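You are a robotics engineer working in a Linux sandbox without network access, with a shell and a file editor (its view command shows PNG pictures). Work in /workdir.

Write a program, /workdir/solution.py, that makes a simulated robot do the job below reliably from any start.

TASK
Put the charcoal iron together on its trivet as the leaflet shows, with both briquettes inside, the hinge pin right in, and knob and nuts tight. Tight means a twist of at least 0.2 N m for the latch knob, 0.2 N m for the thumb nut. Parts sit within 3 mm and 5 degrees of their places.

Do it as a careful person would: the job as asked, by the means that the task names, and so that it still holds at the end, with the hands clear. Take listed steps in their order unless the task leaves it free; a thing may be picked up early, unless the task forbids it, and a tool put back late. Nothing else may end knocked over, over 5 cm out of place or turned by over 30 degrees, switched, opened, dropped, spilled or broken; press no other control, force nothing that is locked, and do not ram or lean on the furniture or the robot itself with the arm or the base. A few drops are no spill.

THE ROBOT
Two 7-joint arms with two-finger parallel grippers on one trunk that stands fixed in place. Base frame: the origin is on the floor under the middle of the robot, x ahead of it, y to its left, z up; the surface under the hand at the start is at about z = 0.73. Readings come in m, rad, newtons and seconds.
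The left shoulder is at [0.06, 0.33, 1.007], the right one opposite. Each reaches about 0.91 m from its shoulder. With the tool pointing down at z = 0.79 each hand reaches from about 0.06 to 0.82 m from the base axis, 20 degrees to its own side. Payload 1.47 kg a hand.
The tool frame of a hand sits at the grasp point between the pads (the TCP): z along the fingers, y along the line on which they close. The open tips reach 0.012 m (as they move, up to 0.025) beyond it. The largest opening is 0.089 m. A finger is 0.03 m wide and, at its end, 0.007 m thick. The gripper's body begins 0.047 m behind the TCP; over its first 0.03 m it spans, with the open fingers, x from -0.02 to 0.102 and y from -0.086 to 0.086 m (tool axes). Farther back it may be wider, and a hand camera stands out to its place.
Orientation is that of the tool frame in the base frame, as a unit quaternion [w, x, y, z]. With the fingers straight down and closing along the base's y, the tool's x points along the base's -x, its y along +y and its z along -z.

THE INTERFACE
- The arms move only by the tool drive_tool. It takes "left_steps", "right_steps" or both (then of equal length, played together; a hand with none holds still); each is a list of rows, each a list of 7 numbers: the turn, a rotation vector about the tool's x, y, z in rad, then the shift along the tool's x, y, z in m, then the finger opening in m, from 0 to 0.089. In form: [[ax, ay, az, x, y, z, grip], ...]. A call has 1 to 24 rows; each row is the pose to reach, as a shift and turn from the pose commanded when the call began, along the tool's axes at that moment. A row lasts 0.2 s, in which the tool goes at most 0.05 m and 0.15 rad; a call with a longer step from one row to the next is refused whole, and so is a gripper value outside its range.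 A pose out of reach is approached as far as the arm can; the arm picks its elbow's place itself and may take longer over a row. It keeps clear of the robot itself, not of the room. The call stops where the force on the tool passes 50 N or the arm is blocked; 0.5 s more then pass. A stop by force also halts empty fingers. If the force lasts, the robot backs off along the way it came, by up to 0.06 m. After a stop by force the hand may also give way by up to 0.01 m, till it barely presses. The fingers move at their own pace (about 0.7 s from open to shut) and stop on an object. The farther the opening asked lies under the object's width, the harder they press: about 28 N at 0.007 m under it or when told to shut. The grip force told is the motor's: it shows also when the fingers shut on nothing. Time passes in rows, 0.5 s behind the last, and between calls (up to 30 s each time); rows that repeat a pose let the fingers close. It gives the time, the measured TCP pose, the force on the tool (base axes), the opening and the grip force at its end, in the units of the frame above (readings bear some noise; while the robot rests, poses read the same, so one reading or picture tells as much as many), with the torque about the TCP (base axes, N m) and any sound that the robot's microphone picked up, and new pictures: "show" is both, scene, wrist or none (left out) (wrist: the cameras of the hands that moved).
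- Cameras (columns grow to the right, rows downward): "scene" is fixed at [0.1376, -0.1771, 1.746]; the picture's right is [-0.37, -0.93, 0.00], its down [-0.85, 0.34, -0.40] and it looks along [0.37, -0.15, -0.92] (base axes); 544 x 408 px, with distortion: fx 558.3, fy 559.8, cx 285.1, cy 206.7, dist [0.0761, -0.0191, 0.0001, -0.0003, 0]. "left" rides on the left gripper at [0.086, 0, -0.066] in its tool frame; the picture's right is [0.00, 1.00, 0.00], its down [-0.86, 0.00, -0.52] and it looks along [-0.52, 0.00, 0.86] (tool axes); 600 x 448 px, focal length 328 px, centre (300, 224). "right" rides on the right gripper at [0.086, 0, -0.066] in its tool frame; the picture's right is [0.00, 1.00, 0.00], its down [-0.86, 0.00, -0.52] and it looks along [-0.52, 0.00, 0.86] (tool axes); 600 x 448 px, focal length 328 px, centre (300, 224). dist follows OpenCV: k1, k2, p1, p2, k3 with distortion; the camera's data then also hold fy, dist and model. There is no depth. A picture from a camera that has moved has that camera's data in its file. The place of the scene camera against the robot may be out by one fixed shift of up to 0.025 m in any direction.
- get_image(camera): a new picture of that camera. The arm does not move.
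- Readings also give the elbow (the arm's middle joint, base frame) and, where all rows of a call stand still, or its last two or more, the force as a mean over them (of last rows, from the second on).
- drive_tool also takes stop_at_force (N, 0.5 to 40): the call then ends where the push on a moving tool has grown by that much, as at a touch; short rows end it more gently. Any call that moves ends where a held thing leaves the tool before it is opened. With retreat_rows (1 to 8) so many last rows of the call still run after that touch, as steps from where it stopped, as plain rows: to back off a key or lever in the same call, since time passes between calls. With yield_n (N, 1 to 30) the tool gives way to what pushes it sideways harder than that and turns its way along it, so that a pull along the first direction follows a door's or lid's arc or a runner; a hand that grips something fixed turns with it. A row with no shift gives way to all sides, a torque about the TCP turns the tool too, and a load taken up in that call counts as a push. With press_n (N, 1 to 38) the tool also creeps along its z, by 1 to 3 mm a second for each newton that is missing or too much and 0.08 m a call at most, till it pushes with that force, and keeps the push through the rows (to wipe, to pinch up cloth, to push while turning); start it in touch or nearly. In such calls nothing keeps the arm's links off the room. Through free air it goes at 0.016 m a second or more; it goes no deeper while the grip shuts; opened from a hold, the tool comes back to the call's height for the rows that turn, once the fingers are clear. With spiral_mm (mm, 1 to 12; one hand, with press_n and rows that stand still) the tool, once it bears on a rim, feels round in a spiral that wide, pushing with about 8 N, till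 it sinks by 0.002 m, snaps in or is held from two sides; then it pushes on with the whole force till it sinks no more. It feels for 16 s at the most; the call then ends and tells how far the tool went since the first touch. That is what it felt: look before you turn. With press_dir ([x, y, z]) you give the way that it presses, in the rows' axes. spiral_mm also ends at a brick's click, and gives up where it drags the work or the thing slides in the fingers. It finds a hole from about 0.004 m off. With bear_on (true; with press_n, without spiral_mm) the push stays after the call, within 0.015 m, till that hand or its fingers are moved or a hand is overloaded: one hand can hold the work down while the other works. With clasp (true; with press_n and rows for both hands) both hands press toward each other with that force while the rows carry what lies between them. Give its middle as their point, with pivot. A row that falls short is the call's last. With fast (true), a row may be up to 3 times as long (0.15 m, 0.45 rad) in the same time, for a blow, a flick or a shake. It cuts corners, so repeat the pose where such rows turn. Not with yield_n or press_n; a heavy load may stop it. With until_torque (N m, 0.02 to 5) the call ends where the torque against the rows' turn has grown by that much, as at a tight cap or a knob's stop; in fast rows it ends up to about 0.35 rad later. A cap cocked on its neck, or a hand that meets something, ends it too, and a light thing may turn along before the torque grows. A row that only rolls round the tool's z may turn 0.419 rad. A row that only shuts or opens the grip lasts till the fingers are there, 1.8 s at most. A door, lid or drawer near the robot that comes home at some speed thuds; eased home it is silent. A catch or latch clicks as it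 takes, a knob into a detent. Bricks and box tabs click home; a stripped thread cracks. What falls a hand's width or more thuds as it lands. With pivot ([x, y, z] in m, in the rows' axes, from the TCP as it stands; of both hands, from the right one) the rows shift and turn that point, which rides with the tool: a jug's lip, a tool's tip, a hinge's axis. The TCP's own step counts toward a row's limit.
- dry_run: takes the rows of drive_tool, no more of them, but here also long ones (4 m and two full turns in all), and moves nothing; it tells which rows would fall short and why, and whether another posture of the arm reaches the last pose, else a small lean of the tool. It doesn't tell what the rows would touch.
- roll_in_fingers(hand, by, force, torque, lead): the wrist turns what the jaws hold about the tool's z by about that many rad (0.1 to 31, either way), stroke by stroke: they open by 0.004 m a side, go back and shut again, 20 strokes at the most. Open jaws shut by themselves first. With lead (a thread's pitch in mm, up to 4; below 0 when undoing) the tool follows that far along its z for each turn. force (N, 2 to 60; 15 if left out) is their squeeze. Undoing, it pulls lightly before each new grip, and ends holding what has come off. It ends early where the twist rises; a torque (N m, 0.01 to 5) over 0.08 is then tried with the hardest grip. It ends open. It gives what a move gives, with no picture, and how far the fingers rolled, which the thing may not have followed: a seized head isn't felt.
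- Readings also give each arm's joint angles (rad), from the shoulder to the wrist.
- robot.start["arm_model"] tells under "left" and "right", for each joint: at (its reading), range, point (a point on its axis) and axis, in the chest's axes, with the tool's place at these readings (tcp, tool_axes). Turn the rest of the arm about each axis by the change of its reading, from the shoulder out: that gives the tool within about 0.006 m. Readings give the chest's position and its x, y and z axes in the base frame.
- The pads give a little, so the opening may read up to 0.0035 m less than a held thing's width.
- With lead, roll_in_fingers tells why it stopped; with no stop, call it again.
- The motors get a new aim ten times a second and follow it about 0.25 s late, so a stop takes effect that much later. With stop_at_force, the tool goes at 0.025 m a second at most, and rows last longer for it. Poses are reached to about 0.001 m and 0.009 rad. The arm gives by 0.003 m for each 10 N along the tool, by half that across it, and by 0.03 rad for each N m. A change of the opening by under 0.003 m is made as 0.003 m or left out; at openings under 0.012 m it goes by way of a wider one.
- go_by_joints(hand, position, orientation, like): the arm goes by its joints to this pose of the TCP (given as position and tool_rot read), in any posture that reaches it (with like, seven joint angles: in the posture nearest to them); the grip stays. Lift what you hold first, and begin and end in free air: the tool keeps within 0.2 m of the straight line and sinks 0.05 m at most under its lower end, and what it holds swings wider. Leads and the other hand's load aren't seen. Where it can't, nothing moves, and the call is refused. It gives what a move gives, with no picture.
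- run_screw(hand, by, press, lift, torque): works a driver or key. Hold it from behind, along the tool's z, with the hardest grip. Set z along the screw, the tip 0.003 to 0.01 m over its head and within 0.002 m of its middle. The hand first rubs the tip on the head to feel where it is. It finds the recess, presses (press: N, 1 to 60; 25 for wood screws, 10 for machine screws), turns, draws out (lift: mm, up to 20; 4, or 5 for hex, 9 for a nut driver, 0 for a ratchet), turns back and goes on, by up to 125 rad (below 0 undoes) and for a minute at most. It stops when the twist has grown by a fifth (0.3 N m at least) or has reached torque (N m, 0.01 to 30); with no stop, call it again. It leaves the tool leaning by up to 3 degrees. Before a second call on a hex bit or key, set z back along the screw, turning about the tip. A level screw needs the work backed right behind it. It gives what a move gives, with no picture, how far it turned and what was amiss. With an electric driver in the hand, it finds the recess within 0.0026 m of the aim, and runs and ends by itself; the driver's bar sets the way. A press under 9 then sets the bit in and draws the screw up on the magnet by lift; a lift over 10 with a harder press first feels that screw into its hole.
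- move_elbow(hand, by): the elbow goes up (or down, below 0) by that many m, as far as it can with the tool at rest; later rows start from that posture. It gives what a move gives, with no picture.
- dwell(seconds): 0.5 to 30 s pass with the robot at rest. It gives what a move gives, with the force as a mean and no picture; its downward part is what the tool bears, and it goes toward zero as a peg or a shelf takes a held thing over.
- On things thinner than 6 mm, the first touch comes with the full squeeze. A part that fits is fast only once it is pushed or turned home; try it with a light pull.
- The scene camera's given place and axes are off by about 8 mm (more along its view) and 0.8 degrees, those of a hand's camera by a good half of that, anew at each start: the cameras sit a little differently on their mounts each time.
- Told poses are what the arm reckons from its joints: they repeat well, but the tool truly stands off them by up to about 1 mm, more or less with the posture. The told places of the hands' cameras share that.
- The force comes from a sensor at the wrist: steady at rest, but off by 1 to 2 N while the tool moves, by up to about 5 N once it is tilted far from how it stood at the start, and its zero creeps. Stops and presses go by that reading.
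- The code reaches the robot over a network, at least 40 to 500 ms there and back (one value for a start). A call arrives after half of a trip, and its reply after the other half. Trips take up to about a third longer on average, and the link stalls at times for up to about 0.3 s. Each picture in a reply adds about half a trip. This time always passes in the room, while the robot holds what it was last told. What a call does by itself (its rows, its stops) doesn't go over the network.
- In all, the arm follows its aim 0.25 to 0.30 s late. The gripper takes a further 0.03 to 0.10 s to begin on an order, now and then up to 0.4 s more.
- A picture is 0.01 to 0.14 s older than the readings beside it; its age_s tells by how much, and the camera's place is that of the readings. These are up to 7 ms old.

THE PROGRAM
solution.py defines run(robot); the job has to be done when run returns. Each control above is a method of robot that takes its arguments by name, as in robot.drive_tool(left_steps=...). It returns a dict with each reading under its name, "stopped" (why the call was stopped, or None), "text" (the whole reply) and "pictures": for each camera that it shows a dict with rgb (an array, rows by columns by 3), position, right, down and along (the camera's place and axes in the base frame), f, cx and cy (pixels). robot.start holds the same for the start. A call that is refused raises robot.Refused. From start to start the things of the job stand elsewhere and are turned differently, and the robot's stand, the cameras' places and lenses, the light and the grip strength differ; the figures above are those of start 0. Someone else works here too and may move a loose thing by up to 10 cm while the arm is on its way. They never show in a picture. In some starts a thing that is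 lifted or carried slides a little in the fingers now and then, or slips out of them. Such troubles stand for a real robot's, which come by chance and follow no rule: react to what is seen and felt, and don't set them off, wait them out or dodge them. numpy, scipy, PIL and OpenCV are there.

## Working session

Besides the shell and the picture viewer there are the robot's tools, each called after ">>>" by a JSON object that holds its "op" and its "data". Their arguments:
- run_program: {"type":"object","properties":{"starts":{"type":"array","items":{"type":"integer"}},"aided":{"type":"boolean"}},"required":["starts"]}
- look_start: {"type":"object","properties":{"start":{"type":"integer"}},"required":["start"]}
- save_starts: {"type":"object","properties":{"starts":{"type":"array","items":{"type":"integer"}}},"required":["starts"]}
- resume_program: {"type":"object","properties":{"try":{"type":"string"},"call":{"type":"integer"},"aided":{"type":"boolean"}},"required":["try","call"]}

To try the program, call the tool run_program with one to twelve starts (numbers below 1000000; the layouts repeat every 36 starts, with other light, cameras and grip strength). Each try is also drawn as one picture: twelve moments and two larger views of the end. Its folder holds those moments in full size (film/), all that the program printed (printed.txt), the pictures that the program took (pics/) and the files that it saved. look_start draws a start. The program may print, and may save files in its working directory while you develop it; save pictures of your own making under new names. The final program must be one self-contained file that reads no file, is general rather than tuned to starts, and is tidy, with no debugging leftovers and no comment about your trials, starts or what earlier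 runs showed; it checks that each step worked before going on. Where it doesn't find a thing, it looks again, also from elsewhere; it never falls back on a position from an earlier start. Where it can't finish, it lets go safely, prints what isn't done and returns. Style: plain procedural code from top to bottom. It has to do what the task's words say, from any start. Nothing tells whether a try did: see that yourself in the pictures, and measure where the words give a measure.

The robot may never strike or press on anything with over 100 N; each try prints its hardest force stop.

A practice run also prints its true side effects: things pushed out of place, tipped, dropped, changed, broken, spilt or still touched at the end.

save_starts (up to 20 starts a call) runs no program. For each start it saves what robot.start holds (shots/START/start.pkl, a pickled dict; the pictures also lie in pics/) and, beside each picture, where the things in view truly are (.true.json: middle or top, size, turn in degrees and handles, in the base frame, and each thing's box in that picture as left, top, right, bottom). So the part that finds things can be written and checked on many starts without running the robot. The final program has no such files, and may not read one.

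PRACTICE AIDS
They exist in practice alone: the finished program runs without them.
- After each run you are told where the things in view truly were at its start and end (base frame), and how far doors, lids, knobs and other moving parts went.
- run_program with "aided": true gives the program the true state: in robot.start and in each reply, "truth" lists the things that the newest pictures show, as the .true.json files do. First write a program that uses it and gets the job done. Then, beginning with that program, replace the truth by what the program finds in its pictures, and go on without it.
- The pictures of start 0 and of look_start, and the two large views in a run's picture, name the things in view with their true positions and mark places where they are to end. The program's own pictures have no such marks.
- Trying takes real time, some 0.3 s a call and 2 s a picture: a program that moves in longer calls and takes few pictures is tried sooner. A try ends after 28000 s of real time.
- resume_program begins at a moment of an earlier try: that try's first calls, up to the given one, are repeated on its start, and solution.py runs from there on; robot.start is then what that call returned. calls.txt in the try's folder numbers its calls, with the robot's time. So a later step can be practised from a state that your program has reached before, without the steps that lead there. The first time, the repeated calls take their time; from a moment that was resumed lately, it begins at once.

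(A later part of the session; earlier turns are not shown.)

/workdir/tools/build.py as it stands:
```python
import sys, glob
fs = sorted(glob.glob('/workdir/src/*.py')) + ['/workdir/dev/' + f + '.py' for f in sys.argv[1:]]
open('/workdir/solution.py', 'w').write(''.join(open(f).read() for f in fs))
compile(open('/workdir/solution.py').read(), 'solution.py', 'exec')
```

```bash
cd /workdir && cat src/9_job.py; cat dev/log.py; cat dev/drop.py
```

```text
# ------------------------------------------------------------------ putting parts in their places

SNUG, TIGHT, FIRM, PITCH = 0.2, 0.23, 0.3, 1.0


def seat_of(step):
    return thing_named(step['base'])['pose'] @ step['seat']


def yaw_for(step):
    return heading(thing_named(step['base'])['pose'][:3, 0]) + step['yaw']


def tool_at(step, rise=0.0):
    """The tool pose at which the held part stands that far over its place."""
    wanted = pointing_down((0, 0, 0), yaw_for(step)) @ STATE['hold']
    return moved(z=rise) @ spun_like(step['name'], seat_of(step), wanted) @ inverse(STATE['hold'])


def sight_iron(name, views):
    """Fit the body or the lid afresh, with whatever else stands in the pictures' way."""
    thing = thing_named(name)
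    others = [(SHAPES[other['name']], other['pose']) for other in known() if other.get('placed') and other is not thing]
    views = [dict(view, blockers=view['blockers'] + others) for view in views]
    near, far = (fit(name, thing['pose'], views, (doubt, doubt, 0.4, 0.01, 0.01, 0.5 * doubt)) for doubt in (1.5, 6))
    pose = far if support(name, far, views) > 1.2 * support(name, near, views) + 0.05 else near
    score = support(name, pose, views)
    if score > 0.15 * STATE['clarity']:
        change = pose @ inverse(thing['pose'])
        for other in known():
            if other.get('placed') or other['name'] in ('body', 'trivet'):
                other['pose'] = change @ other['pose']
    return score


def hover(step, start):
    """Bring the held part to where its way in starts, measuring the iron and the hold on the way.

    A heavy part goes straight there at first, rather than hang half over the rim.
    """
    sides = () if 'weight' in GRIPS[step['name']] and not STATE['setbacks'] else (55, -55)
    for _ in range(3):
        views = []
        for pose in sorted((aloft(aloft(start()) @ moved(y=side)) for side in sides), key=lambda pose: length((pose - STATE['aim'])[:2, 3])):
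            travel(pose)
            views.append(take_view())
        if views:
            measure_hold(views)
            sight_iron(step['base'], views)
        travel(moved(z=10) @ start())
        views.append(take_view())
        sight_iron(step['base'], views)
        change = measure_hold(views[-1:])
        if not ready_to_place(step['name'], STATE['hold']):
            raise Setback('it has slid in the fingers')
        if change < 2:
            return


def work_in(start, goal, limit, row, pitch, tries, slack=0.8):
    """Feel the held part along a line, trying a spiral of offsets wherever it catches; returns how far short it stays."""
    way, whole = unit(goal[:3, 3] - start[:3, 3]), length(goal[:3, 3] - start[:3, 3])
    across = unit(np.cross(way, (0.3, 0.5, 0.8)))
    centre, best, count = np.zeros(3), 0.0, 0
    while count < tries:
        offset = centre + pitch * np.sqrt(count) * (np.cos(2.4 * count) * across + np.sin(2.4 * count) * np.cross(way, across))
        move(moved(*offset + max(best - 2.5, 0) * way) @ start)
        stopped = move(moved(*offset) @ goal, step=row, stop_at_force=limit)
        gone = (tool_pose()[:3, 3] - start[:3, 3]) @ way
        if not stopped or gone > whole - slack:
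            return 0.0
        if gone > best + 2:
            centre, count = offset, 0
        best, count = max(best, gone), count + 1
        shift((max(best - 2.5, 0) - gone) * way, rest=0)
    return whole - best


def find_hole(step, depth):
    """Get the held part over the end of its stud or rod and that far down it."""
    hover(step, lambda: tool_at(step, step['entry']))
    if work_in(tool_at(step, step['entry'] + 3), tool_at(step, step['entry'] - depth), 1.2, 0.4, 0.5, 22):
        raise Setback("its hole wasn't found")


def lower(step, limit, row, tries):
    """Let the held part down from where it is; returns how far over its place it stays."""
    goal = moved(z=tool_at(step, -5)[2, 3] - STATE['aim'][2, 3]) @ STATE['aim']
    work_in(STATE['aim'], goal, limit, row, 0.3, tries, slack=6.8)
    feel(moved(z=goal[2, 3] - STATE['aim'][2, 3]) @ STATE['aim'], min(limit, 3), 0.8)
    return tool_pose()[2, 3] - tool_at(step)[2, 3]


def lay_inside(step):
    hover(step, lambda: tool_at(step, step['entry']))
    move(tool_at(step, step['entry']))
    if abs(lower(step, 3, 2, 9)) > 4:
        raise Setback("it doesn't come down on its place")
    let_go(step['release'], 10)


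def close_lid(step):
    find_hole(step, 5)
    if abs(lower(step, 2.5, 0.8, 9)) > 2.5:
        raise Setback("it doesn't come down on its place")
    let_go(step['release'], 10)


def slip_on(step):
    """Slide a part down its rod; if it binds on the way, let it go and press it down with the finger tips."""
    find_hole(step, 5)
    part, high = STATE['held'], lower(step, 7, 2.5, 4)
    let_go(step['release'], 10)
    if high > 2:
        top = apply(seat_of(step), (0, 0, SHAPES[step['name']]['points'][:, 2].max()))
        touch = pointing_down(top + finger_reach(13) * UP, yaw_of(STATE['aim']))
        shift((touch[2, 3] + high + 8 - STATE['aim'][2, 3]) * UP, step=15)
        STATE['width'] = 13
        move(moved(z=high + 8) @ touch, rest=2)
        for _ in range(3):
            high = feel(moved(z=-4) @ touch, 8, 2) - 4
            shift(15 * UP)
            if high < 2:
                break
        part['pose'] = moved(z=high) @ seat_of(step)
    if abs(high) > 3.5:
        raise Setback("it doesn't come down on its place")


def push_pin(step):
    """Start the pin through the lugs, then push it home by its head with the edge of one finger."""
    def drawn_back(distance):
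        return moved(*-distance * along) @ tool_at(step)

    along, width = seat_of(step)[:3, 0], GRIPS['pin']['width'] + 6
    hover(step, lambda: drawn_back(54))
    front = 16 - STATE['hold'][0, 3]
    if work_in(drawn_back(52), drawn_back(27 + front), 2.5, 0.8, 0.6, 14) > 8:
        move(drawn_back(56), step=3)
        raise Setback("it doesn't go into the lugs")
    pin, seat = STATE['held'], seat_of(step)
    pin['pose'], STATE['held'] = tool_pose() @ STATE['hold'], None
    set_grip(width)
    home = seat @ pointing_down((-18 - 15.7, width / 2 + 4.6, finger_reach(width) - 5), 180)
    behind = moved(*((pin['pose'] - seat)[:3, 3] @ along - 5) * along) @ home
    shift((behind - STATE['aim'])[:3, 3] @ along * along, step=8)
    move(behind)
    for limit in (2.5, 4.0, 8.0, 8.0, 12.0):
        feel(moved(*6 * along) @ home, limit, 0.7)
        out = (home - tool_pose())[:3, 3] @ along
        if out < 1 and limit > 3 or out < 2 and limit > 4:
            break
    shift(-8 * along)
    pin['pose'] = moved(*-out * along) @ seat
    if not -4.5 < out < 2.5:
        raise Impasse("the pin doesn't go home")


def tight(twists):
    """Whether the twists read show that it is firm, or else tight and turned on till the fingers slip."""
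    return max(twists, default=0) > (TIGHT if len(twists) > 20 else FIRM)


def turn_home(step, rest_twist, twists):
    """Turn the gripped knob or nut to the end of a stroke; once it is snug, go by small steps and note the twist at each."""
    def left():
        return wrap(yaw_of(STATE['aim']) - yaw_for(step)) + step['stroke']

    poses = rolls(STATE['aim'], left())
    if drive(poses + poses[-1:], anchored=True, until_torque=SNUG):
        while left() > -10 and not tight(twists):
            drive([STATE['aim'] @ turned(z=3)] * 3, anchored=True)
            twists.append(twist() - rest_twist)


def screw_on(step):
    """Start a knob or nut on its thread, then run it down and tighten it in strokes."""
    find_hole(step, 4.2)
    rest_twist, twists = twist(), []
    feel(moved(z=-6) @ STATE['aim'], 3, 0.4)
    axis, rise = (tool_pose() @ STATE['hold'])[:2, 3], tool_pose()[2, 3] - tool_at(step)[2, 3]
    STATE['held']['pose'], STATE['held'] = seat_of(step), None
    shift(-0.8 * UP, anchored=True)
    for turns in np.arange(0, 10, step['stroke'] / 360):
        before = tool_pose()
        turn_home(step, rest_twist, twists)
        if tight(twists):
            let_go(step['release'], 10)
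            STATE['short'] = rise - turns * PITCH
            if rise - turns * PITCH > 3:
                raise Impasse(f"the {step['name']} binds before it is down")
            return
        swing = turned(z=yaw_of(tool_pose()) - yaw_of(before))[:2, :2]
        axis += 0.3 * (np.linalg.solve(np.eye(2) - swing, tool_pose()[:2, 3] - swing @ before[:2, 3]) - axis)
        grip = pointing_down((*axis, seat_of(step)[2, 3] + 3 + finger_reach(opening())), yaw_of(STATE['aim']) + step['stroke'])
        poses = [STATE['aim']] + rolls(STATE['aim'], -step['stroke']) + [grip]
        drive(poses, [step['release']] * len(poses))
        rest_twist = twist()
        drive([STATE['aim'], moved(z=-0.6) @ STATE['aim']], [0, 0], anchored=True)
        if opening() < 0.8 * GRIPS[step['name']]['width']:
            break
    let_go(step['release'], 10)
    raise Setback("it doesn't come tight")


STEPS = [
    dict(name='grate', way=lay_inside, base='body', seat=moved(80.4, 0, 12), yaw=180, entry=64, release=16),
    *[dict(name='briquette', way=lay_inside, base='body', seat=moved(x, 0, 23), yaw=210, entry=52, release=39) for x in (32, 114)],
    dict(name='lid', way=close_lid, base='body', seat=moved(0, 0, 66), yaw=0, entry=16, release=28),
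    dict(name='pin', way=push_pin, base='body', seat=moved(HINGE_X, -22.5, HINGE_Z) @ turned(z=90), yaw=270),
    dict(name='knob', way=screw_on, base='body', seat=moved(STUD_X, 0, 77), yaw=210, entry=11.5, release=36, stroke=60),
    *[dict(name='pillar', way=slip_on, base='lid', seat=moved(x, 0, LID_TOP), yaw=270, entry=94.5, release=30) for x in ROD_XS],
    dict(name='handle', way=slip_on, base='lid', seat=moved(75, 0, 67), yaw=180, entry=38.5, release=40),
    *[dict(name='nut', way=screw_on, base='lid', seat=moved(x, 0, 93), yaw=330, entry=12.5, release=38, stroke=120) for x in ROD_XS],
]


def carry_out(step):
    for setbacks in range(12):
        STATE['setbacks'] = setbacks
        try:
            fetch(step['name'])
            part = STATE['held']
            step['way'](step)
            part.update(placed=True, pose=spun_like(step['name'], seat_of(step), part['pose']))
            return True
        except Setback as setback:
            print(f"{step['name']}: {setback}")
    return False


def withdraw():
    """Put down what the hand still holds and lift the hand clear."""
    for _ in range(4):
        try:
            if STATE['held']:
                set_down()
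            travel(aloft(moved(z=max(STATE['table'] + 280 - STATE['aim'][2, 3], 0)) @ STATE['aim']))
            return
        except Setback as setback:
            print(f'withdrawing the hand: {setback}')


def run(robot):
    begin(robot)
    left = list(STEPS)
    try:
        survey()
        while left and carry_out(left[0]):
            left.pop(0)
    except (Setback, Impasse) as trouble:
        print(trouble)
    withdraw()
    print('not done: ' + ', '.join(step['name'] for step in left) if left else 'done')


# ---- dev hook
import pickle, sys, time, traceback, copy, os
np.set_printoptions(suppress=True, linewidth=200, precision=1)
_TR, _MV, _V, _N = open('trace.txt', 'w'), open('moves.txt', 'w'), [], [0]
_NAMES = {'charcoal iron body': 'body', 'iron lid': 'lid', 'fire grate': 'grate', 'charcoal briquette': 'briquette', 'wooden handle': 'handle', 'hinge pin': 'pin', 'latch knob': 'knob', 'thumb nut': 'nut', 'handle pillar': 'pillar'}
_MID = dict(body=(87.5, 0, 44.5), lid=(87.5, 0, 53), grate=(0, 0, 24), briquette=(0, 0, 18), handle=(0, 0, 13), pin=(14.5, 0, 0), knob=(0, 0, 15.5), nut=(0, 0, 7), pillar=(0, 0, 28))
_T = {}
def log(*a):
    print('%4d %5.0f' % (_N[0], STATE['reply']['time']), *a, file=_TR, flush=True)
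def _ps(P):
    return '%s y%.1f t%.1f' % (P[:3, 3], heading(P[:3, 0]), tilt_of(P))
def _ts(P):
    return '%s y%.1f t%.1f' % (P[:3, 3], yaw_of(P) % 360, 180 - tilt_of(P))
def _err(name, pose):
    c = apply(pose, _MID.get(name, (0, 0, 0)))
    ts = [t for t in _T.get('now') or [] if _NAMES.get(t['name']) == name]
    if not ts: return ''
    t = min(ts, key=lambda t: length(1000 * np.array(t['centre']) - c))
    return 'err %s dy%.1f truetilt %s' % (c - 1000 * np.array(t['centre']), wrap(heading(pose[:3, 0]) - t['yaw'] - dict(pin=90, knob=30).get(name, 0), KINDS[name][1]), t['tilt'])
_call = call
def call(name, **a):
    _N[0] += 1
    r = _call(name, **a)
    if r.get('truth'): _T['now'] = r['truth']
    f, st = sys._getframe(1), []
    while f and f.f_code.co_name != 'run':
        if f.f_code.co_name not in ('w', 'drive', 'carry_out'): st.append(f.f_code.co_name)
        f = f.f_back
    extra = [l for l in r['text'].split('\n') if not l.startswith(('time', 'left', 'right', 'chest', 'pictures', 'truth'))]
    print(_N[0], '%.1f' % r['time'], '/'.join(st[::-1]), len(a.get('right_steps', ())), _ts(tool_pose()), 'F', force(), 'T', r['right_ft_torque'], 'w%.1f' % opening(), r['right_gripper_force'], 'el%.0f/%.0f' % (elbow_swing(), 1000 * r['right_elbow'][1] - max(STATE['side'], -999)), 'j' + ','.join('%.0f' % v for v in np.degrees(r['right_joint angles'])), '|'.join(extra)[:200], file=_MV, flush=True)
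    if name == 'go_by_joints': log('RESTORED', np.degrees(r['right_joint angles']))
    if 'leant' in r['text']: log('LEANT', '|'.join(extra)[:100])
    if name == 'move_elbow': log('ELBOW now %.0f' % elbow_swing())
    if r['stopped'] and 'stop_at_force' not in a and 'until_torque' not in a: log('STOPPED', r['stopped'], '/'.join(st[::-1]))
    if 'right' in (r.get('pictures') or {}):
        p = r['pictures']['right']
        _V.append(dict(call=_N[0], stack=st[::-1], tool=tool_pose(), width=opening(), hold=STATE.get('hold'), held=STATE['held'] and STATE['held']['name'], mount=STATE['mount'], truth=r.get('truth'),
                       pic={k: v for k, v in p.items() if k != 'rgb'}, things=copy.deepcopy(STATE['things'])))
    return r
_track = track
def track(aim, anchored):
    e = inverse(aim) @ tool_pose()
    if not STATE['reply']['stopped'] and (length(e[:3, 3]) > 4 or length(turn_of(e)) > 2.5): log('ASTRAY', e[:3, 3], turn_of(e), np.degrees(STATE['reply']['right_joint angles']))
    _track(aim, anchored)
def _wrap(name, before=None, after=None):
    if name not in globals(): return
    f = globals()[name]
    def w(*a, **k):
        b = before and before(*a, **k)
        if b: log(name, b)
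        try: r = f(*a, **k)
        except Setback as e:
            if not getattr(e, 'told', 0): log(name, 'SETBACK', e); e.told = 1
            raise
        s = after and after(r, *a, **k)
        if s: log(name, '->', s)
        return r
    globals()[name] = w
def _snap(step):
    pickle.dump(_V, open('views.pkl', 'wb'))
    k = next(i for i, s in enumerate(STEPS) if s is step)
    pickle.dump(dict(state={a: b for a, b in STATE.items() if a not in ('robot', 'reply', 'first views')}, call=_N[0], step=k), open('state%d.pkl' % k, 'wb'))
    return '==== %d %s' % (k, step['name'])
def _lean(h): return '%s lean %.1f side %.1f' % (h[:3, 3], -np.degrees(np.arctan2(h[0, 2], -h[2, 2])), np.degrees(h[1, 2]))
_wrap('carry_out', _snap)
_wrap('take_stock', None, lambda r, v: 'table %.1f side %.0f clar %.2f mount %s %s\n' % (STATE['table'], STATE['side'], STATE['clarity'], (inverse(GIVEN_MOUNT) @ STATE['mount'])[:3, 3], turn_of(inverse(GIVEN_MOUNT) @ STATE['mount'])) + '\n'.join('      %s %s %.2f' % (t['name'], _ps(t['pose']), t.get('score', 0)) for t in STATE['things']))
_wrap('plan_grip', None, lambda r, t, *tr, **k: (tr and '%s tool %s w%d hold %s' % (t['name'], _ts(r['tool']), r['wide'], _lean(r['hold']))) if r else 'NONE')
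_wrap('in_the_way', None, lambda r, t: 'of %s: %s' % (t['name'], [o['name'] for o in r]))
_wrap('plan_shove', None, lambda r, t, tr: '%s tool %s by %s' % (t['name'], _ts(r['tool']), r['shove']) if r else 'NONE')
_wrap('sight', None, lambda r, t, v: '%s s%.2f %s' % (_ps(t['pose']), support(t['name'], t['pose'], block_views(v[-1:])), _err(t['name'], t['pose'])))
_wrap('reconsider', None, lambda r, t, v: t.get('upset') and '%s s%.2f %s' % (_ps(t['pose']), support(t['name'], t['pose'], block_views(v)), _err(t['name'], t['pose'])))
_wrap('pick_up', None, lambda r, t, p: 'w%.1f hold %s' % (opening(), _lean(STATE['hold'])))
_wrap('measure_hold', None, lambda r, v: '%s s%.2f %s' % (_lean(STATE['hold']), support(STATE['held']['name'], STATE['hold'], [dict(u, tool=np.eye(4), blockers=()) for u in v]), _err(STATE['held']['name'], tool_pose() @ STATE['hold'])))
_wrap('sight_iron', None, lambda r, n, v: '%s %s s%.2f %s' % (n, _ps(thing_named(n)['pose']), r, _err(n, thing_named(n)['pose'])))
def _w0(*a, **k): _T['w0'] = _N[0], a[0][:3, 3]
_wrap('work_in', _w0, lambda r, *a, **k: 'short %.1f calls %d moved %s' % (r, _N[0] - _T['w0'][0], tool_pose()[:3, 3] - _T['w0'][1]))
_wrap('lower', None, lambda r, *a, **k: '%.1f' % r)
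_wrap('feel', None, lambda r, *a, **k: r and '%.1f F %s' % (r, force()))
_wrap('let_go', lambda *a, **k: 'F %s T %s' % (force(), twist()))
def _s0(): _T['was'] = [t for t in STATE['things'] if t.get('lost')]; return 'for ' + ' '.join(n for n in GRIPS if lacking(n))
_wrap('search', _s0, lambda r: ' '.join('%s %s s%.2f %s' % (t['name'], _ps(t['pose']), t['score'], _err(t['name'], t['pose'])) for t in _T['was'] if not t['lost']) + ' lacking: ' + ' '.join(n for n in GRIPS if lacking(n)))
_wrap('set_down', lambda *a: 'start')
_wrap('confirm', None, lambda r, s, p: '%.1f' % r)
_wrap('turn_home', None, lambda r, s, t0, ts: ts and 'yaw %.0f rest %.2f: %s' % (yaw_of(tool_pose()) % 360, t0, ' '.join('%.2f' % t for t in ts)))
_wrap('screw_on', None, lambda r, s: 'strokes done, short %.1f' % STATE['short'])
_wrap('withdraw', None, lambda r: STATE['robot'].start.get('truth') and take_view() and 'FINAL ' + ' '.join(_err(t['name'], t['pose']).replace('err', t['name']) for t in STATE['things'] if t.get('placed')))
import fcntl
cv2.setNumThreads(1)
def _locked(name):
    f = globals()[name]
    def w(*a, **k):
        if _T.get('lock'): return f(*a, **k)
        _T['lock'] = True
        with open('/tmp/heavy%d.lock' % (os.getpid() % 3), 'w') as h:
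            fcntl.flock(h, fcntl.LOCK_EX)
            try: return f(*a, **k)
            finally: _T['lock'] = False
    globals()[name] = w
for _n in ('find_body', 'take_stock', 'find_anywhere'): _locked(_n)
_run = run
def run(robot):
    try:
        if 'RESUME' in globals():
            d = pickle.load(open(RESUME, 'rb'))
            STATE.update(d['state'], robot=robot, reply=robot.start); _N[0] = d['call']
            STATE['aim'] = tool_pose()
            globals()['begin'] = globals()['survey'] = lambda *a: None
            _all = list(STEPS)
            _co = globals()['carry_out']
            globals()['carry_out'] = lambda s: True if [i for i, t in enumerate(STEPS) if t is s][0] < d['step'] or [i for i, t in enumerate(STEPS) if t is s][0] >= globals().get('UPTO', 99) else _co(s)
        _run(robot)
    except Exception:
        log(traceback.format_exc()); print(traceback.format_exc()[-600:])
    pickle.dump(_V, open('views.pkl', 'wb'))
    log('END cpu %.0f' % time.process_time())

import random
_R = random.Random(os.getpid() + int(time.time()))
_drive, _pick = drive, pick_up
_D = dict(at=None, done=set())
def pick_up(thing, plan):
    _D['at'] = None
    _pick(thing, plan)
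    if id(thing) not in _D['done'] and _R.random() < dict(grate=0.2, lid=0.2, briquette=0.25).get(thing['name'], 0.45):
        _D['at'] = _R.randrange(8)
    _D['done'].add(id(thing))
def drive(poses, widths=None, anchored=False, **options):
    if STATE['held'] and _D['at'] is not None and not options:
        k = _D['at']; _D['at'] -= len(poses)
        if k < len(poses):
            _D['at'] = None
            w = opening() + 5
            poses = (list(poses) + [poses[-1]] * 3)[:k + 3]
            log('DROP', STATE['held']['name'], _ps(poses[k] @ STATE['hold']))
            _drive(poses, [0] * k + [w] * 3)
            _drive([STATE['aim']] * 3, [0] * 3)
            log('DROP FAILED'); raise Setback('drop failed')
    return _drive(poses, widths, anchored, **options)
```

```bash
cd /workdir && python3 tools/build.py log drop && python3 -c "import ast;ast.parse(open('solution.py').read())" && wc -l solution.py
```

```text
1837 solution.py
```

>>> {"op": "run_program", "data": {"starts": [37,42,43,40], "aided": true}}

```text
start 37: the program ran to its end; ended at 1542 s after 752 calls; force stops 0; side effects: none; picture: runs/039_start37/film.png
truly, at the start (base frame, m): fire grate middle [0.632, -0.018, 0.754], turned -88.0 degrees; charcoal briquette middle [0.366, 0.024, 0.748], turned -61.0 degrees; charcoal briquette middle [0.377, -0.105, 0.748], turned -122.0 degrees; iron lid middle [0.665, -0.227, 0.783], turned -95.0 degrees; hinge pin middle [0.538, -0.52, 0.746], turned -90.0 degrees; handle pillar middle [0.361, -0.348, 0.758], turned 164.0 degrees; handle pillar middle [0.362, -0.203, 0.758], turned -101.0 degrees; wooden handle middle [0.546, -0.582, 0.743], turned -2.0 degrees; latch knob middle [0.504, -0.434, 0.753],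 turned -62.0 degrees; thumb nut middle [0.63, -0.398, 0.737], turned 112.0 degrees; thumb nut middle [0.726, -0.408, 0.737], turned 62.0 degrees; pressure screw middle [0.555, 0.115, 0.767], turned -90.0 degrees; wing nut middle [0.485, 0.145, 0.749], turned -90.0 degrees; spacer tube middle [0.63, 0.1, 0.764], turned -90.0 degrees; charcoal iron body middle [0.51, -0.243, 0.791], turned -90.0 degrees; spacer tube middle [0.63, 0.15, 0.764], turned -90.0 degrees
truly, at the end (base frame, m): fire grate middle [0.51, -0.235, 0.783], turned -90.0 degrees; charcoal briquette middle [0.51, -0.269, 0.788], turned -30.0 degrees; charcoal briquette middle [0.51, -0.187, 0.788], turned 150.0 degrees; iron lid middle [0.511, -0.242, 0.866], turned -90.0 degrees; hinge pin middle [0.598, -0.563, 0.738], turned -102.0 degrees; handle pillar middle [0.362, -0.203, 0.758], turned -101.0 degrees; wooden handle middle [0.541, -0.598, 0.743], turned 3.0 degrees; thumb nut middle [0.63, -0.398, 0.737], turned 112.0 degrees; thumb nut middle [0.726, -0.408, 0.737], turned 62.0 degrees; wing nut middle [0.485, 0.23, 0.749], turned -90.0 degrees; crank middle [0.372, 0.18, 0.741], turned 0.0 degrees; charcoal iron body middle [0.51, -0.243, 0.791], turned -90.0 degrees; thick washer middle [0.565, 0.245, 0.749], turned -90.0 degrees; wing nut middle [0.485, 0.145, 0.749], turned -90.0 degrees; thick washer middle [0.565, 0.185, 0.749], turned -90.0 degrees; pressure screw middle [0.555, 0.115, 0.767], turned -90.0 degrees
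briquette: it slipped out of the fingers
briquette: it slipped out of the fingers
briquette: it slipped out of the fingers
briquette: it isn't where it was
pin: it slipped out of the fingers
pin: there is no way to get at it
pin: there is no way to get at it
pin: there is no way to get at it
pin: there is no way to get at it
pin: there is no way to get at it
pin: there is no way to get at it
pin: there is no way to get at it
pin: there is no way to get at it
pin: it doesn't lift
pin: it isn't where it was
pin: what lies there is something else
not done: pin, knob, pillar, pillar, handle, nut, nut

start 42: the program ran to its end; ended at 1545 s after 922 calls; force stops 0; side effects: none; picture: runs/039_start42/film.png
truly, at the start (base frame, m): fire grate middle [0.452, -0.066, 0.754], turned -90.0 degrees; charcoal briquette middle [0.32, -0.042, 0.748], turned 178.0 degrees; charcoal briquette middle [0.313, -0.178, 0.748], turned 134.0 degrees; iron lid middle [0.591, -0.329, 0.783], turned -84.0 degrees; hinge pin middle [0.487, -0.57, 0.746], turned -90.0 degrees; handle pillar middle [0.341, -0.279, 0.758], turned 48.0 degrees; handle pillar middle [0.365, -0.372, 0.758], turned 72.0 degrees; wooden handle middle [0.298, -0.386, 0.743], turned -104.0 degrees; latch knob middle [0.405, -0.536, 0.753], turned 37.0 degrees; thumb nut middle [0.422, -0.434, 0.742], turned -69.0 degrees; thumb nut middle [0.458, -0.506, 0.745], turned 165.0 degrees; pressure screw middle [0.505, 0.065, 0.767], turned -90.0 degrees; charcoal iron body middle [0.46, -0.293, 0.791], turned -90.0 degrees; wing nut middle [0.435, 0.095, 0.749], turned -90.0 degrees; spacer tube middle [0.58, 0.05, 0.764], turned -90.0 degrees; crank middle [0.322, 0.13, 0.741], turned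 0.0 degrees
truly, at the end (base frame, m): fire grate middle [0.46, -0.285, 0.783], turned -90.0 degrees; charcoal briquette middle [0.461, -0.237, 0.788], turned 89.0 degrees; charcoal briquette middle [0.459, -0.319, 0.788], turned 89.0 degrees; iron lid middle [0.46, -0.293, 0.866], turned -91.0 degrees; hinge pin middle [0.452, -0.194, 0.822], turned -91.0 degrees; handle pillar middle [0.461, -0.23, 0.852], turned 66.0 degrees; handle pillar middle [0.459, -0.33, 0.852], turned 111.0 degrees; wooden handle middle [0.46, -0.28, 0.893], turned 90.0 degrees; latch knob middle [0.459, -0.376, 0.839], turned -13.0 degrees; thumb nut middle [0.459, -0.33, 0.913], turned 76.0 degrees; thumb nut middle [0.461, -0.23, 0.913], turned -82.0 degrees; charcoal iron body middle [0.459, -0.293, 0.791], turned -90.0 degrees; leaflet middle [0.799, -0.245, 0.863], turned -83.0 degrees; wing nut middle [0.435, 0.18, 0.749], turned -90.0 degrees; thick washer middle [0.515, 0.195, 0.749], turned -90.0 degrees; crank middle [0.322, 0.13, 0.741], turned 0.0 degrees
briquette: it isn't where it was
knob: it slipped out of the fingers
pillar: it slipped out of the fingers
pillar: it slipped out of the fingers
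handle: it slipped out of the fingers
nut: it slipped out of the fingers
nut: it slipped out of the fingers
done

start 43: the program ran to its end; ended at 1629 s after 782 calls; force stops 0; side effects: none; picture: runs/039_start43/film.png
truly, at the start (base frame, m): fire grate middle [0.597, -0.116, 0.754], turned -88.0 degrees; charcoal briquette middle [0.46, -0.122, 0.748], turned 157.0 degrees; charcoal briquette middle [0.441, -0.316, 0.748], turned 78.0 degrees; iron lid middle [0.703, -0.376, 0.783], turned 76.0 degrees; hinge pin middle [0.587, -0.62, 0.746], turned -90.0 degrees; handle pillar middle [0.452, -0.643, 0.758], turned 12.0 degrees; handle pillar middle [0.746, -0.568, 0.758], turned 127.0 degrees; wooden handle middle [0.421, -0.534, 0.743], turned 128.0 degrees; latch knob middle [0.523, -0.611, 0.753], turned -95.0 degrees; thumb nut middle [0.566, -0.515, 0.745], turned -81.0 degrees; thumb nut middle [0.533, -0.568, 0.745], turned -90.0 degrees; pressure screw middle [0.605, 0.015, 0.767], turned -90.0 degrees; wing nut middle [0.535, 0.045, 0.749], turned -90.0 degrees; crank middle [0.422, 0.08, 0.741], turned 0.0 degrees; charcoal iron body middle [0.56, -0.343, 0.791], turned -90.0 degrees; spacer tube middle [0.68, 0.0, 0.764], turned -90.0 degrees
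truly, at the end (base frame, m): fire grate middle [0.56, -0.336, 0.783], turned -91.0 degrees; charcoal briquette middle [0.56, -0.287, 0.788], turned 90.0 degrees; charcoal briquette middle [0.559, -0.369, 0.788], turned -30.0 degrees; iron lid middle [0.56, -0.343, 0.866], turned -90.0 degrees; handle pillar middle [0.462, -0.572, 0.784], turned 42.0 degrees; wooden handle middle [0.421, -0.534, 0.743], turned 128.0 degrees; latch knob middle [0.559, -0.426, 0.839], turned 44.0 degrees; thumb nut middle [0.566, -0.515, 0.745], turned -81.0 degrees; thumb nut middle [0.547, -0.547, 0.745], turned -105.0 degrees; leaflet middle [0.954, -0.271, 0.863], turned -90.0 degrees; spacer tube middle [0.68, 0.0, 0.764], turned -90.0 degrees; charcoal iron body middle [0.56, -0.343, 0.791], turned -90.0 degrees; pressure screw middle [0.605, 0.015, 0.767], turned -90.0 degrees; spacer tube middle [0.68, 0.05, 0.764], turned -90.0 degrees; lower roller middle [0.504, 0.375, 0.759], turned 180.0 degrees; coil spring middle [0.68, 0.1, 0.753], turned -90.0 degrees
briquette: it isn't where it was
knob: it slipped out of the fingers
knob: it slipped out of the fingers
pillar: it slipped out of the fingers
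pillar: what lies there is something else
pillar: what lies there is something else
pillar: the fingers didn't close on it
pillar: it isn't where it was
pillar: it can't be made out
pillar: the hand met something
pillar: it can't be made out
pillar: the hand met something
pillar: it isn't where it was
pillar: it isn't where it was
pillar: what lies there is something else
pillar: what lies there is something else
not done: pillar, handle, nut, nut

start 40: the program ran to its end; ended at 1675 s after 857 calls; force stops 0; side effects: none; picture: runs/039_start40/film.png
truly, at the start (base frame, m): fire grate middle [0.559, -0.012, 0.754], turned 179.0 degrees; charcoal briquette middle [0.385, 0.076, 0.748], turned 61.0 degrees; charcoal briquette middle [0.411, -0.14, 0.748], turned -23.0 degrees; iron lid middle [0.66, -0.421, 0.783], turned -97.0 degrees; hinge pin middle [0.537, -0.52, 0.746], turned -90.0 degrees; handle pillar middle [0.372, -0.44, 0.758], turned 11.0 degrees; handle pillar middle [0.676, -0.141, 0.758], turned -170.0 degrees; wooden handle middle [0.386, -0.269, 0.743], turned 112.0 degrees; latch knob middle [0.451, -0.552, 0.747], turned 62.0 degrees; thumb nut middle [0.452, -0.376, 0.737], turned -90.0 degrees; thumb nut middle [0.518, -0.442, 0.745], turned -101.0 degrees; pressure screw middle [0.555, 0.115, 0.767], turned -90.0 degrees; wing nut middle [0.485, 0.145, 0.749], turned -90.0 degrees; spacer tube middle [0.63, 0.1, 0.764], turned -90.0 degrees; charcoal iron body middle [0.51, -0.243, 0.791], turned -90.0 degrees; spacer tube middle [0.63, 0.15, 0.764], turned -90.0 degrees
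truly, at the end (base frame, m): fire grate middle [0.51, -0.235, 0.783], turned -90.0 degrees; charcoal briquette middle [0.51, -0.268, 0.788], turned 30.0 degrees; charcoal briquette middle [0.51, -0.186, 0.788], turned -30.0 degrees; iron lid middle [0.51, -0.243, 0.866], turned -90.0 degrees; hinge pin middle [0.502, -0.144, 0.822], turned 92.0 degrees; handle pillar middle [0.51, -0.28, 0.852], turned 22.0 degrees; handle pillar middle [0.511, -0.18, 0.852], turned 86.0 degrees; wooden handle middle [0.51, -0.23, 0.893], turned -90.0 degrees; latch knob middle [0.51, -0.326, 0.839], turned 49.0 degrees; thumb nut middle [0.51, -0.28, 0.913], turned 35.0 degrees; thumb nut middle [0.51, -0.18, 0.913], turned -47.0 degrees; charcoal iron body middle [0.51, -0.243, 0.791], turned -90.0 degrees; upper roller middle [0.374, 0.49, 0.759], turned 180.0 degrees; lower roller middle [0.454, 0.475, 0.759], turned 180.0 degrees; wing nut middle [0.485, 0.23, 0.749], turned -90.0 degrees; crank middle [0.372, 0.18, 0.741], turned 0.0 degrees
pin: it slipped out of the fingers
handle: it doesn't come down on its place
done
```

```bash
cd /workdir && grep -n -A70 '==== 4 pin' runs/039_start37/trace.txt | cut -c1-220 | head -130
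```

```text
144: 326   628 carry_out ==== 4 pin
145- 326   628 plan_grip -> pin tool [ 502.2 -519.6  765. ] y179.6 t0.0 w34 hold [21.  -0.  21.5] lean 0.0 side -0.0
146- 330   635 sight -> [ 522.6 -519.6  744.1] y0.1 t0.0 s0.65 err [-0.9  0.4 -1.9] dy0.1 truetilt 90
147- 332   638 sight -> [ 522.8 -519.6  744.1] y0.1 t0.0 s0.79 err [-0.7  0.5 -1.9] dy0.1 truetilt 90
148- 334   641 sight -> [ 522.9 -519.5  744.2] y0.1 t0.0 s1.06 err [-0.6  0.5 -1.8] dy0.1 truetilt 90
149- 338   649 pick_up -> w18.0 hold [21.  -0.  21.9] lean 0.0 side 0.0
150- 339   650 measure_hold -> [21.1 -0.1 21.7] lean -0.2 side 0.0 s0.94 err [-0.3  0.2 -1.9] dy0.3 truetilt 90
151- 339   650 DROP pin [ 506.3 -459.6  831.1] y0.3 t0.2
152- 341   654 search for pin
153- 343   657 ELBOW now 104
154- 346   660 ELBOW now 127
155- 348   663 ELBOW now 96
156- 355   671 ELBOW now 65
157- 358   674 ELBOW now 94
158- 361   678 ELBOW now 77
159- 363   680 ELBOW now 67
160- 366   683 search -> pin [ 583.6 -559.8  735.9] y-11.8 t0.0 s0.78 err [-0.2  0.3 -2.1] dy0.2 truetilt 90 lacking: 
161- 366   683 plan_grip -> NONE
162- 366   683 plan_grip -> NONE
163- 366   683 in_the_way -> of pin: []
164- 366   683 plan_grip -> NONE
165- 366   683 plan_shove -> NONE
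166- 366   683 search for pin
167- 368   691 ELBOW now 68
168- 371   695 ELBOW now 62
169- 388   714 search -> pin [ 583.5 -559.7  736.3] y-11.8 t0.0 s0.86 err [-0.3  0.3 -1.7] dy0.2 truetilt 90 lacking: 
170- 388   714 plan_grip -> NONE
171- 388   714 plan_grip -> NONE
172- 388   714 in_the_way -> of pin: []
173- 388   714 plan_grip -> NONE
174- 388   714 plan_shove -> NONE
175- 388   714 search for pin
176- 391   724 ELBOW now 45
177- 403   737 ELBOW now 80
178- 407   741 search -> pin [ 583.8 -560.   736. ] y-11.8 t0.0 s0.86 err [ 0.   0.1 -2. ] dy0.2 truetilt 90 lacking: 
179- 407   741 plan_grip -> NONE
180- 407   741 plan_grip -> NONE
181- 407   741 in_the_way -> of pin: []
182- 407   741 plan_grip -> NONE
183- 407   741 plan_shove -> NONE
184- 407   741 search for pin
185- 411   759 ELBOW now 90
186- 419   768 ELBOW now 81
187- 424   774 ELBOW now 81
188- 427   777 search -> pin [ 583.8 -559.8  736.2] y-11.9 t0.0 s0.88 err [-0.   0.2 -1.8] dy0.1 truetilt 90 lacking: 
189- 427   777 plan_grip -> NONE
190- 427   777 plan_grip -> NONE
191- 427   777 in_the_way -> of pin: []
192- 427   777 plan_grip -> NONE
193- 427   777 plan_shove -> NONE
194- 427   777 search for pin
195- 431   796 ELBOW now 89
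196- 441   808 ELBOW now 89
197- 447   814 search -> pin [ 566.  -555.6  736.2] y165.1 t0.0 s0.37 err [-46.   11.1  -1.8] dy177.1 truetilt 90 lacking: 
198- 447   814 plan_grip -> NONE
199- 447   814 in_the_way -> of pin: ['handle']
200- 447   814 plan_grip -> NONE
201- 447   814 plan_grip -> NONE
202- 447   814 plan_shove -> pin tool [ 500.3 -544.8  764.6] y180.0 t18.0 by [40.  0.  0.]
203- 450   834 sight -> [ 565.9 -556.1  736.9] y169.3 t3.0 s0.35 err [-46.3   9.6  -1.8] dy-178.7 truetilt 90
204- 453   837 sight -> [ 565.8 -556.6  736.2] y167.4 t0.0 s0.31 err [-46.4   9.6  -1.8] dy179.4 truetilt 90
205- 453   837 reconsider -> [ 565.8 -556.6  736.2] y167.4 t0.0 s0.30 err [-46.4   9.6  -1.8] dy179.4 truetilt 90
206- 455   843 sight -> [ 565.7 -556.6  736.3] y167.7 t0.0 s0.32 err [-46.4   9.5  -1.7] dy179.7 truetilt 90
207- 460   853 search for pin
208- 476   873 search -> pin [ 566.1 -555.7  736.1] y165.5 t0.0 s0.42 err [-45.9  11.   -1.9] dy177.5 truetilt 90 lacking: 
209- 476   873 plan_grip -> NONE
210- 476   873 in_the_way -> of pin: ['handle']
211- 476   873 plan_grip -> NONE
212- 476   873 plan_grip -> NONE
213- 476   873 plan_shove -> pin tool [ 500.3 -545.   764.5] y180.0 t18.0 by [40.  0.  0.]
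214- 478   892 sight -> [ 565.9 -556.1  737.1] y169.8 t2.8 s0.31 err [-46.3   9.4  -1.6] dy-178.2 truetilt 90
```

```bash
cd /workdir && grep -n -A110 '==== 6 pillar' runs/039_start43/trace.txt | cut -c1-220 | head -130
```

```text
141: 408   811 carry_out ==== 6 pillar
142- 408   811 search for pillar
143- 421   833 search -> pillar [ 549.5 -189.3  737.6] y5.7 t71.1 s0.38 err [113.8 385.3 -37.4] dy-0.3 truetilt 0 lacking: 
144- 421   833 plan_grip -> pillar tool [ 743.9 -568.4  789.4] y190.3 t8.0 w34 hold [-6.4  0.  60.6] lean -8.0 side -0.0
145- 424   847 sight -> [ 746.  -568.   728.8] y-5.0 t0.0 s0.79 err [ 0.  -0.  -1.2] dy-0.0 truetilt 0
146- 426   850 sight -> [ 746. -568.  729.] y-5.2 t0.0 s0.80 err [-0.  0. -1.] dy-0.2 truetilt 0
147- 428   854 sight -> [ 746.  -568.   728.8] y-4.9 t0.0 s0.70 err [-0.  -0.  -1.2] dy0.1 truetilt 0
148- 432   862 pick_up -> w16.8 hold [-6.4  0.  60.4] lean -8.0 side -0.0
149- 433   864 measure_hold -> [-6.1 -0.  60.3] lean -8.0 side 0.0 s0.75 err [-0.1  0.2 -1.2] dy0.3 truetilt 0
150- 433   864 DROP pillar [ 699.4 -509.6  823.7] y-7.4 t0.0
151- 435   868 search for pillar
152- 447   888 search -> pillar [ 715.5 -521.   738.3] y-17.2 t89.0 s0.64 err [-0.8  0.7  0.8] dy-0.2 truetilt 90 lacking: 
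153- 447   888 plan_grip -> pillar tool [ 719.3 -522.2  759.6] y162.8 t46.0 w34 hold [21.5  0.  51.5] lean 45.0 side 0.0
154- 449   900 sight -> [ 715.8 -520.7  738.4] y-16.5 t88.8 s0.48 err [-0.3  1.4  1. ] dy-0.5 truetilt 90
155- 453   908 sight -> [ 716.  -520.8  738.8] y162.7 t90.7 s0.49 err [-0.2  0.9  0.5] dy-0.3 truetilt 90
156- 453   908 reconsider -> [ 716.  -520.8  738.8] y162.7 t90.7 s0.54 err [-0.2  0.9  0.5] dy-0.3 truetilt 90
157- 455   914 sight -> [ 716.2 -521.   738.3] y-17.2 t90.0 s0.67 err [-0.1  0.7  0.3] dy-0.2 truetilt 90
158- 459   922 pick_up -> w16.5 hold [21.6  0.  51.4] lean 45.0 side 0.0
159- 460   923 measure_hold -> [21.7 -0.  52.2] lean 44.7 side -0.1 s0.81 err [ 0.3 -0.4 -0.3] dy-0.1 truetilt 90
160- 460   923 set_down start
161- 466   941 feel -> 6.7 F [0.6 0.1 0.7]
162- 467   942 let_go F [ 0.6 -0.1 -0.6] T 0.06
163- 469   946 plan_grip -> pillar tool [ 595.  -103.   789.7] y150.0 t0.0 w34 hold [ 0.  0. 61.] lean 0.0 side 0.0
164- 472   952 sight -> [ 595.2 -103.3  728.7] y120.3 t0.0 s1.16 err [-0.8  0.7 -1.3] dy0.3 truetilt 180
165- 474   954 sight -> [ 595.5 -103.3  729. ] y119.9 t0.0 s1.17 err [-0.5  0.7 -1. ] dy-0.1 truetilt 180
166- 474   954 reconsider -> [ 595.5 -103.3  729. ] y119.9 t0.0 s1.16 err [-0.5  0.7 -1. ] dy-0.1 truetilt 180
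167- 476   960 sight -> [ 595.4 -103.3  728.7] y119.8 t0.0 s1.27 err [-0.6  0.7 -1.3] dy-0.2 truetilt 180
168- 480   968 pick_up -> w18.0 hold [ 0.4  0.  60.4] lean 0.0 side 0.0
169- 481   969 measure_hold -> [ 0.8  0.1 60.4] lean -0.4 side -0.1 s1.06 err [ 0.3 -0.1 -0.8] dy-0.5 truetilt 180
170- 485   977 measure_hold -> [ 0.8  0.1 60.3] lean -0.5 side -0.1 s1.10 err [ 0.5  0.5 -0.7] dy-0.1 truetilt 179
171- 485   977 sight_iron -> lid [ 560.5 -255.3  812.3] y-90.6 t0.0 s0.68 err [-0.4  0.2 -0.7] dy-0.6 truetilt 0
172- 488   982 sight_iron -> lid [ 560.2 -255.4  812.1] y-90.5 t0.0 s0.72 err [-0.6  0.1 -0.9] dy-0.5 truetilt 0
173- 488   982 measure_hold -> [ 0.7  0.1 60.3] lean -0.4 side -0.1 s1.11 err [ 0.3 -0.2 -0.9] dy-0.4 truetilt 179
174- 491   989 work_in -> short 0.0 calls 3 moved [-0.1  0.1 -7.9]
175- 494  1000 work_in -> short 0.0 calls 3 moved [  1.3  -0.  -89.4]
176- 496  1003 feel -> 5.0 F [-0.2  0.5  0.6]
177- 496  1003 lower -> 0.0
178- 496  1003 let_go F [-0.2  0.5  0.6] T 0.0
179- 498  1006 carry_out ==== 7 pillar
180- 498  1006 plan_grip -> pillar tool [ 848.2 -226.1  787.1] y51.4 t22.6 w34 hold [12.7  0.  59.2] lean 16.0 side 0.0
181- 501  1014 sight -> [ 860.3 -224.9  728.8] y157.3 t9.8 s0.24 err [294.6  56.1 -95.6] dy0.3 truetilt 180
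182- 503  1018 sight -> [ 857.8 -220.8  727. ] y157.6 t6.1 s0.22 err [293.9  58.3 -97.1] dy-0.4 truetilt 180
183- 503  1018 reconsider SETBACK what lies there is something else
184- 503  1018 search for pillar
185- 516  1041 search -> pillar [682.6 120.6 737.2] y-98.0 t66.7 s0.37 err [ 118.   375.2 -103.8] dy-0.0 truetilt 180 lacking: 
186- 516  1041 plan_grip -> pillar tool [674.4  66.1 763.1] y268.0 t59.0 w34 hold [ 6.4  0.  60.6] lean 8.0 side 0.0
187- 518  1056 ELBOW now -13
188- 520  1058 sight -> [688.7 113.4 737.6] y-97.9 t64.4 s0.18 err [ 121.3  369.  -102.3] dy0.1 truetilt 180
189- 523  1064 sight -> [687.9 115.2 744.9] y-97.0 t68.7 s0.26 err [118.8 370.4 -96.9] dy-0.0 truetilt 180
190- 523  1064 reconsider SETBACK what lies there is something else
191- 523  1064 search for pillar
192- 538  1089 search -> pillar [ 843.5 -227.6  749.3] y-107.6 t71.2 s0.49 err [274.5  27.1 -93.6] dy0.4 truetilt 180 lacking: 
193- 538  1089 plan_grip -> pillar tool [ 824.6 -280.4  772.2] y263.0 t57.6 w34 hold [12.7  0.  59.2] lean 16.0 side -0.0
194- 541  1111 sight -> [ 843.3 -226.7  749.1] y-108.8 t71.5 s0.21 err [276.5  27.4 -94. ] dy0.2 truetilt 180
195- 544  1117 sight -> [ 842.5 -229.1  750.8] y-109.7 t71.8 s0.28 err [274.   25.4 -92.5] dy0.3 truetilt 180
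196- 544  1117 reconsider -> [ 842.5 -229.1  750.8] y-109.7 t71.8 s0.30 err [274.   25.4 -92.5] dy0.3 truetilt 180
197- 546  1122 sight -> [ 841.6 -231.5  751.7] y-109.1 t72.5 s0.23 err [273.3  22.8 -91.9] dy-0.1 truetilt 180
198- 557  1139 let_go F [0.1 0.6 1.4] T 0.0
199- 559  1143 pick_up SETBACK the fingers didn't close on it
200- 559  1143 plan_grip -> pillar tool [ 823.6 -283.7  774.9] y83.7 t51.3 w34 hold [-19.4  -0.   56.7] lean -25.0 side 0.0
201- 566  1155 sight SETBACK it isn't where it was
202- 566  1155 search for pillar
203- 580  1179 search -> pillar [ 857.2 -278.1  746. ] y85.4 t82.4 s0.47 err [ 298.4   29.6 -102.3] dy0.4 truetilt 180 lacking: 
204- 580  1179 plan_grip -> pillar tool [ 846.8 -275.4  764.8] y261.0 t59.1 w34 hold [21.5  0.  51.5] lean 45.0 side -0.0
205- 582  1196 ELBOW now -8
206- 584  1199 sight -> [ 858.8 -276.1  746.5] y85.8 t74.3 s0.42 err [298.   30.8 -97.9] dy-0.2 truetilt 180
207- 587  1205 sight -> [ 856.5 -277.4  749. ] y84.3 t75.2 s0.25 err [296.3  29.6 -95.8] dy0.3 truetilt 180
208- 587  1205 reconsider -> [ 856.5 -277.4  749. ] y84.3 t75.2 s0.41 err [296.3  29.6 -95.8] dy0.3 truetilt 180
209- 587  1205 plan_grip -> pillar tool [ 848.9 -223.7  768.5] y63.5 t59.2 w34 hold [32.5  0.  47.5] lean 45.0 side -0.0
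210- 596  1224 sight -> [ 857.4 -276.7  747.9] y84.8 t74.7 s0.28 err [297.   30.3 -96.7] dy-0.2 truetilt 180
211- 599  1230 sight -> [ 856.9 -276.7  748.9] y83.3 t76.8 s0.18 err [297.1  30.5 -96.7] dy0.3 truetilt 180
212- 599  1230 reconsider -> [ 867.5 -223.7  750.6] y-129.0 t77.6 s0.40 err [296.7  30.7 -95.4] dy-0.0 truetilt 180
213- 599  1230 plan_grip -> pillar tool [ 844.5 -275.9  768.9] y255.0 t55.6 w34 hold [19.4 -0.  56.7] lean 25.0 side 0.0
214- 608  1249 sight -> [ 863.  -220.9  754.6] y-147.9 t83.9 s0.22 err [295.6  32.  -94.4] dy0.1 truetilt 180
215- 611  1255 sight -> [ 862.  -220.4  755.9] y-169.7 t88.0 s0.33 err [296.9  31.9 -95.1] dy0.3 truetilt 180
216- 611  1255 reconsider -> [ 862.  -220.4  755.9] y-169.7 t88.0 s0.36 err [296.9  31.9 -95.1] dy0.3 truetilt 180
217- 611  1255 plan_grip -> pillar tool [ 845.6 -273.   768.3] y263.2 t61.7 w34 hold [20.4  0.  52.7] lean 35.0 side -0.0
218- 613  1260 sight -> [ 861.5 -220.9  758. ] y132.2 t95.3 s0.33 err [297.2  31.4 -96.6] dy0.2 truetilt 180
219- 616  1267 sight -> [ 860.5 -221.2  760.2] y116.2 t100.1 s0.23 err [297.2  31.3 -96.8] dy0.2 truetilt 180
220- 616  1267 reconsider -> [ 860.5 -221.2  760.2] y116.2 t100.1 s0.37 err [297.2  31.3 -96.8] dy0.2 truetilt 180
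221- 616  1267 plan_grip -> pillar tool [ 849.8 -270.6  766.1] y80.8 t46.3 w34 hold [-33.8   0.   38. ] lean -60.0 side -0.0
222- 624  1285 sight -> [ 858.7 -223.4  762.7] y122.4 t98.2 s0.24 err [293.6  29.2 -93.2] dy0.4 truetilt 180
223- 627  1290 sight -> [ 861.5 -218.1  760.7] y119.8 t99.2 s0.21 err [296.8  34.5 -95.8] dy-0.2 truetilt 180
224- 627  1290 reconsider -> [ 861.5 -218.1  760.7] y119.8 t99.2 s0.25 err [296.8  34.5 -95.8] dy-0.2 truetilt 180
225- 627  1290 plan_grip -> pillar tool [ 848.6 -266.8  767.5] y78.4 t45.0 w34 hold [-33.8   0.   38. ] lean -60.0 side -0.0
226- 629  1294 sight -> [ 863.2 -216.1  756. ] y-169.4 t86.8 s0.23 err [296.8  36.5 -94.4] dy-0.4 truetilt 180
227- 632  1301 sight -> [ 863.4 -214.6  757.1] y-177.7 t88.1 s0.28 err [297.  38. -94.] dy0.3 truetilt 180
228- 632  1301 reconsider -> [ 863.4 -214.6  757.1] y-177.7 t88.1 s0.32 err [297.  38. -94.] dy0.3 truetilt 180
229- 632  1301 plan_grip -> pillar tool [ 846.3 -268.6  767.4] y80.3 t54.0 w34 hold [-32.5  -0.   47.5] lean -45.0 side 0.0
230- 634  1306 sight -> [ 862.6 -216.6  757. ] y-176.7 t88.0 s0.27 err [296.4  35.9 -94. ] dy0.3 truetilt 180
231- 637  1312 sight -> [ 862.8 -216.8  756. ] y-169.1 t86.8 s0.27 err [296.5  35.7 -94.4] dy-0.1 truetilt 180
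232- 637  1312 reconsider -> [ 862.8 -216.8  756. ] y-169.1 t86.8 s0.28 err [296.5  35.7 -94.4] dy-0.1 truetilt 180
233- 639  1318 sight -> [ 863.2 -215.6  755.8] y-172.3 t87.4 s0.21 err [297.2  36.9 -94.9] dy-0.3 truetilt 180
234- 640  1320 LEANT the right forearm leant on something, up to 7 N
235- 641  1321 LEANT the right forearm leant on something, up to 14 N|stopped in row 3 (right hand): the force on the too
236- 642  1322 LEANT the right forearm leant on something, up to 6 N|stopped in row 3 (right hand): the force on the tool
237- 642  1322 feel -> 29.3 F [0.  0.2 1.3]
238- 643  1324 LEANT the right forearm leant on something, up to 11 N
239- 643  1324 plan_grip -> pillar tool [ 847.7 -271.7  765.3] y261.6 t60.3 w34 hold [26.4  0.  52.7] lean 35.0 side -0.0
240- 650  1338 sight -> [ 866.7 -219.   752.3] y-139.4 t79.0 s0.28 err [299.6  34.3 -94.4] dy-0.4 truetilt 180
241- 653  1343 sight -> [ 865.5 -222.3  754.4] y-136.4 t77.3 s0.25 err [298.   31.1 -91.4] dy-0.4 truetilt 180
242- 653  1343 reconsider -> [ 862.8 -221.2  760.9] y129.1 t102.4 s0.35 err [300.4  31.5 -97.1] dy0.1 truetilt 180
243- 653  1343 plan_grip -> pillar tool [ 848.5 -230.   771.2] y73.1 t52.8 w34 hold [21.5  0.  47.5] lean 45.0 side -0.0
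244- 659  1358 sight -> [ 861.1 -221.7  763.7] y124.4 t105.9 s0.32 err [299.7  31.4 -95.9] dy0.4 truetilt 180
245- 662  1363 sight -> [ 856.2 -224.8  769.7] y116.8 t115.2 s0.28 err [298.   30.  -94.2] dy-0.2 truetilt 180
246- 662  1363 reconsider -> [ 856.2 -224.8  769.7] y116.8 t115.2 s0.30 err [298.   30.  -94.2] dy-0.2 truetilt 180
247- 662  1363 plan_grip -> pillar tool [ 848.3 -228.   776. ] y68.6 t45.3 w34 hold [32.5  0.  47.5] lean 45.0 side -0.0
248- 664  1369 sight -> [ 860.6 -222.6  767.1] y120.9 t110.3 s0.15 err [299.4  31.1 -94.6] dy-0.1 truetilt 180
249- 667  1374 sight -> [ 859.1 -222.   768.9] y124.4 t107.4 s0.28 err [299.9  31.3 -91.5] dy0.4 truetilt 180
250- 667  1374 reconsider -> [ 862.2 -279.4  752.4] y173.7 t92.4 s0.46 err [ 308.3   27.6 -100.8] dy-0.3 truetilt 180
251- 667  1374 plan_grip -> pillar tool [ 855.1 -272.7  767.7] y256.6 t57.6 w34 hold [15.4  0.  52.7] lean 35.0 side -0.0
```

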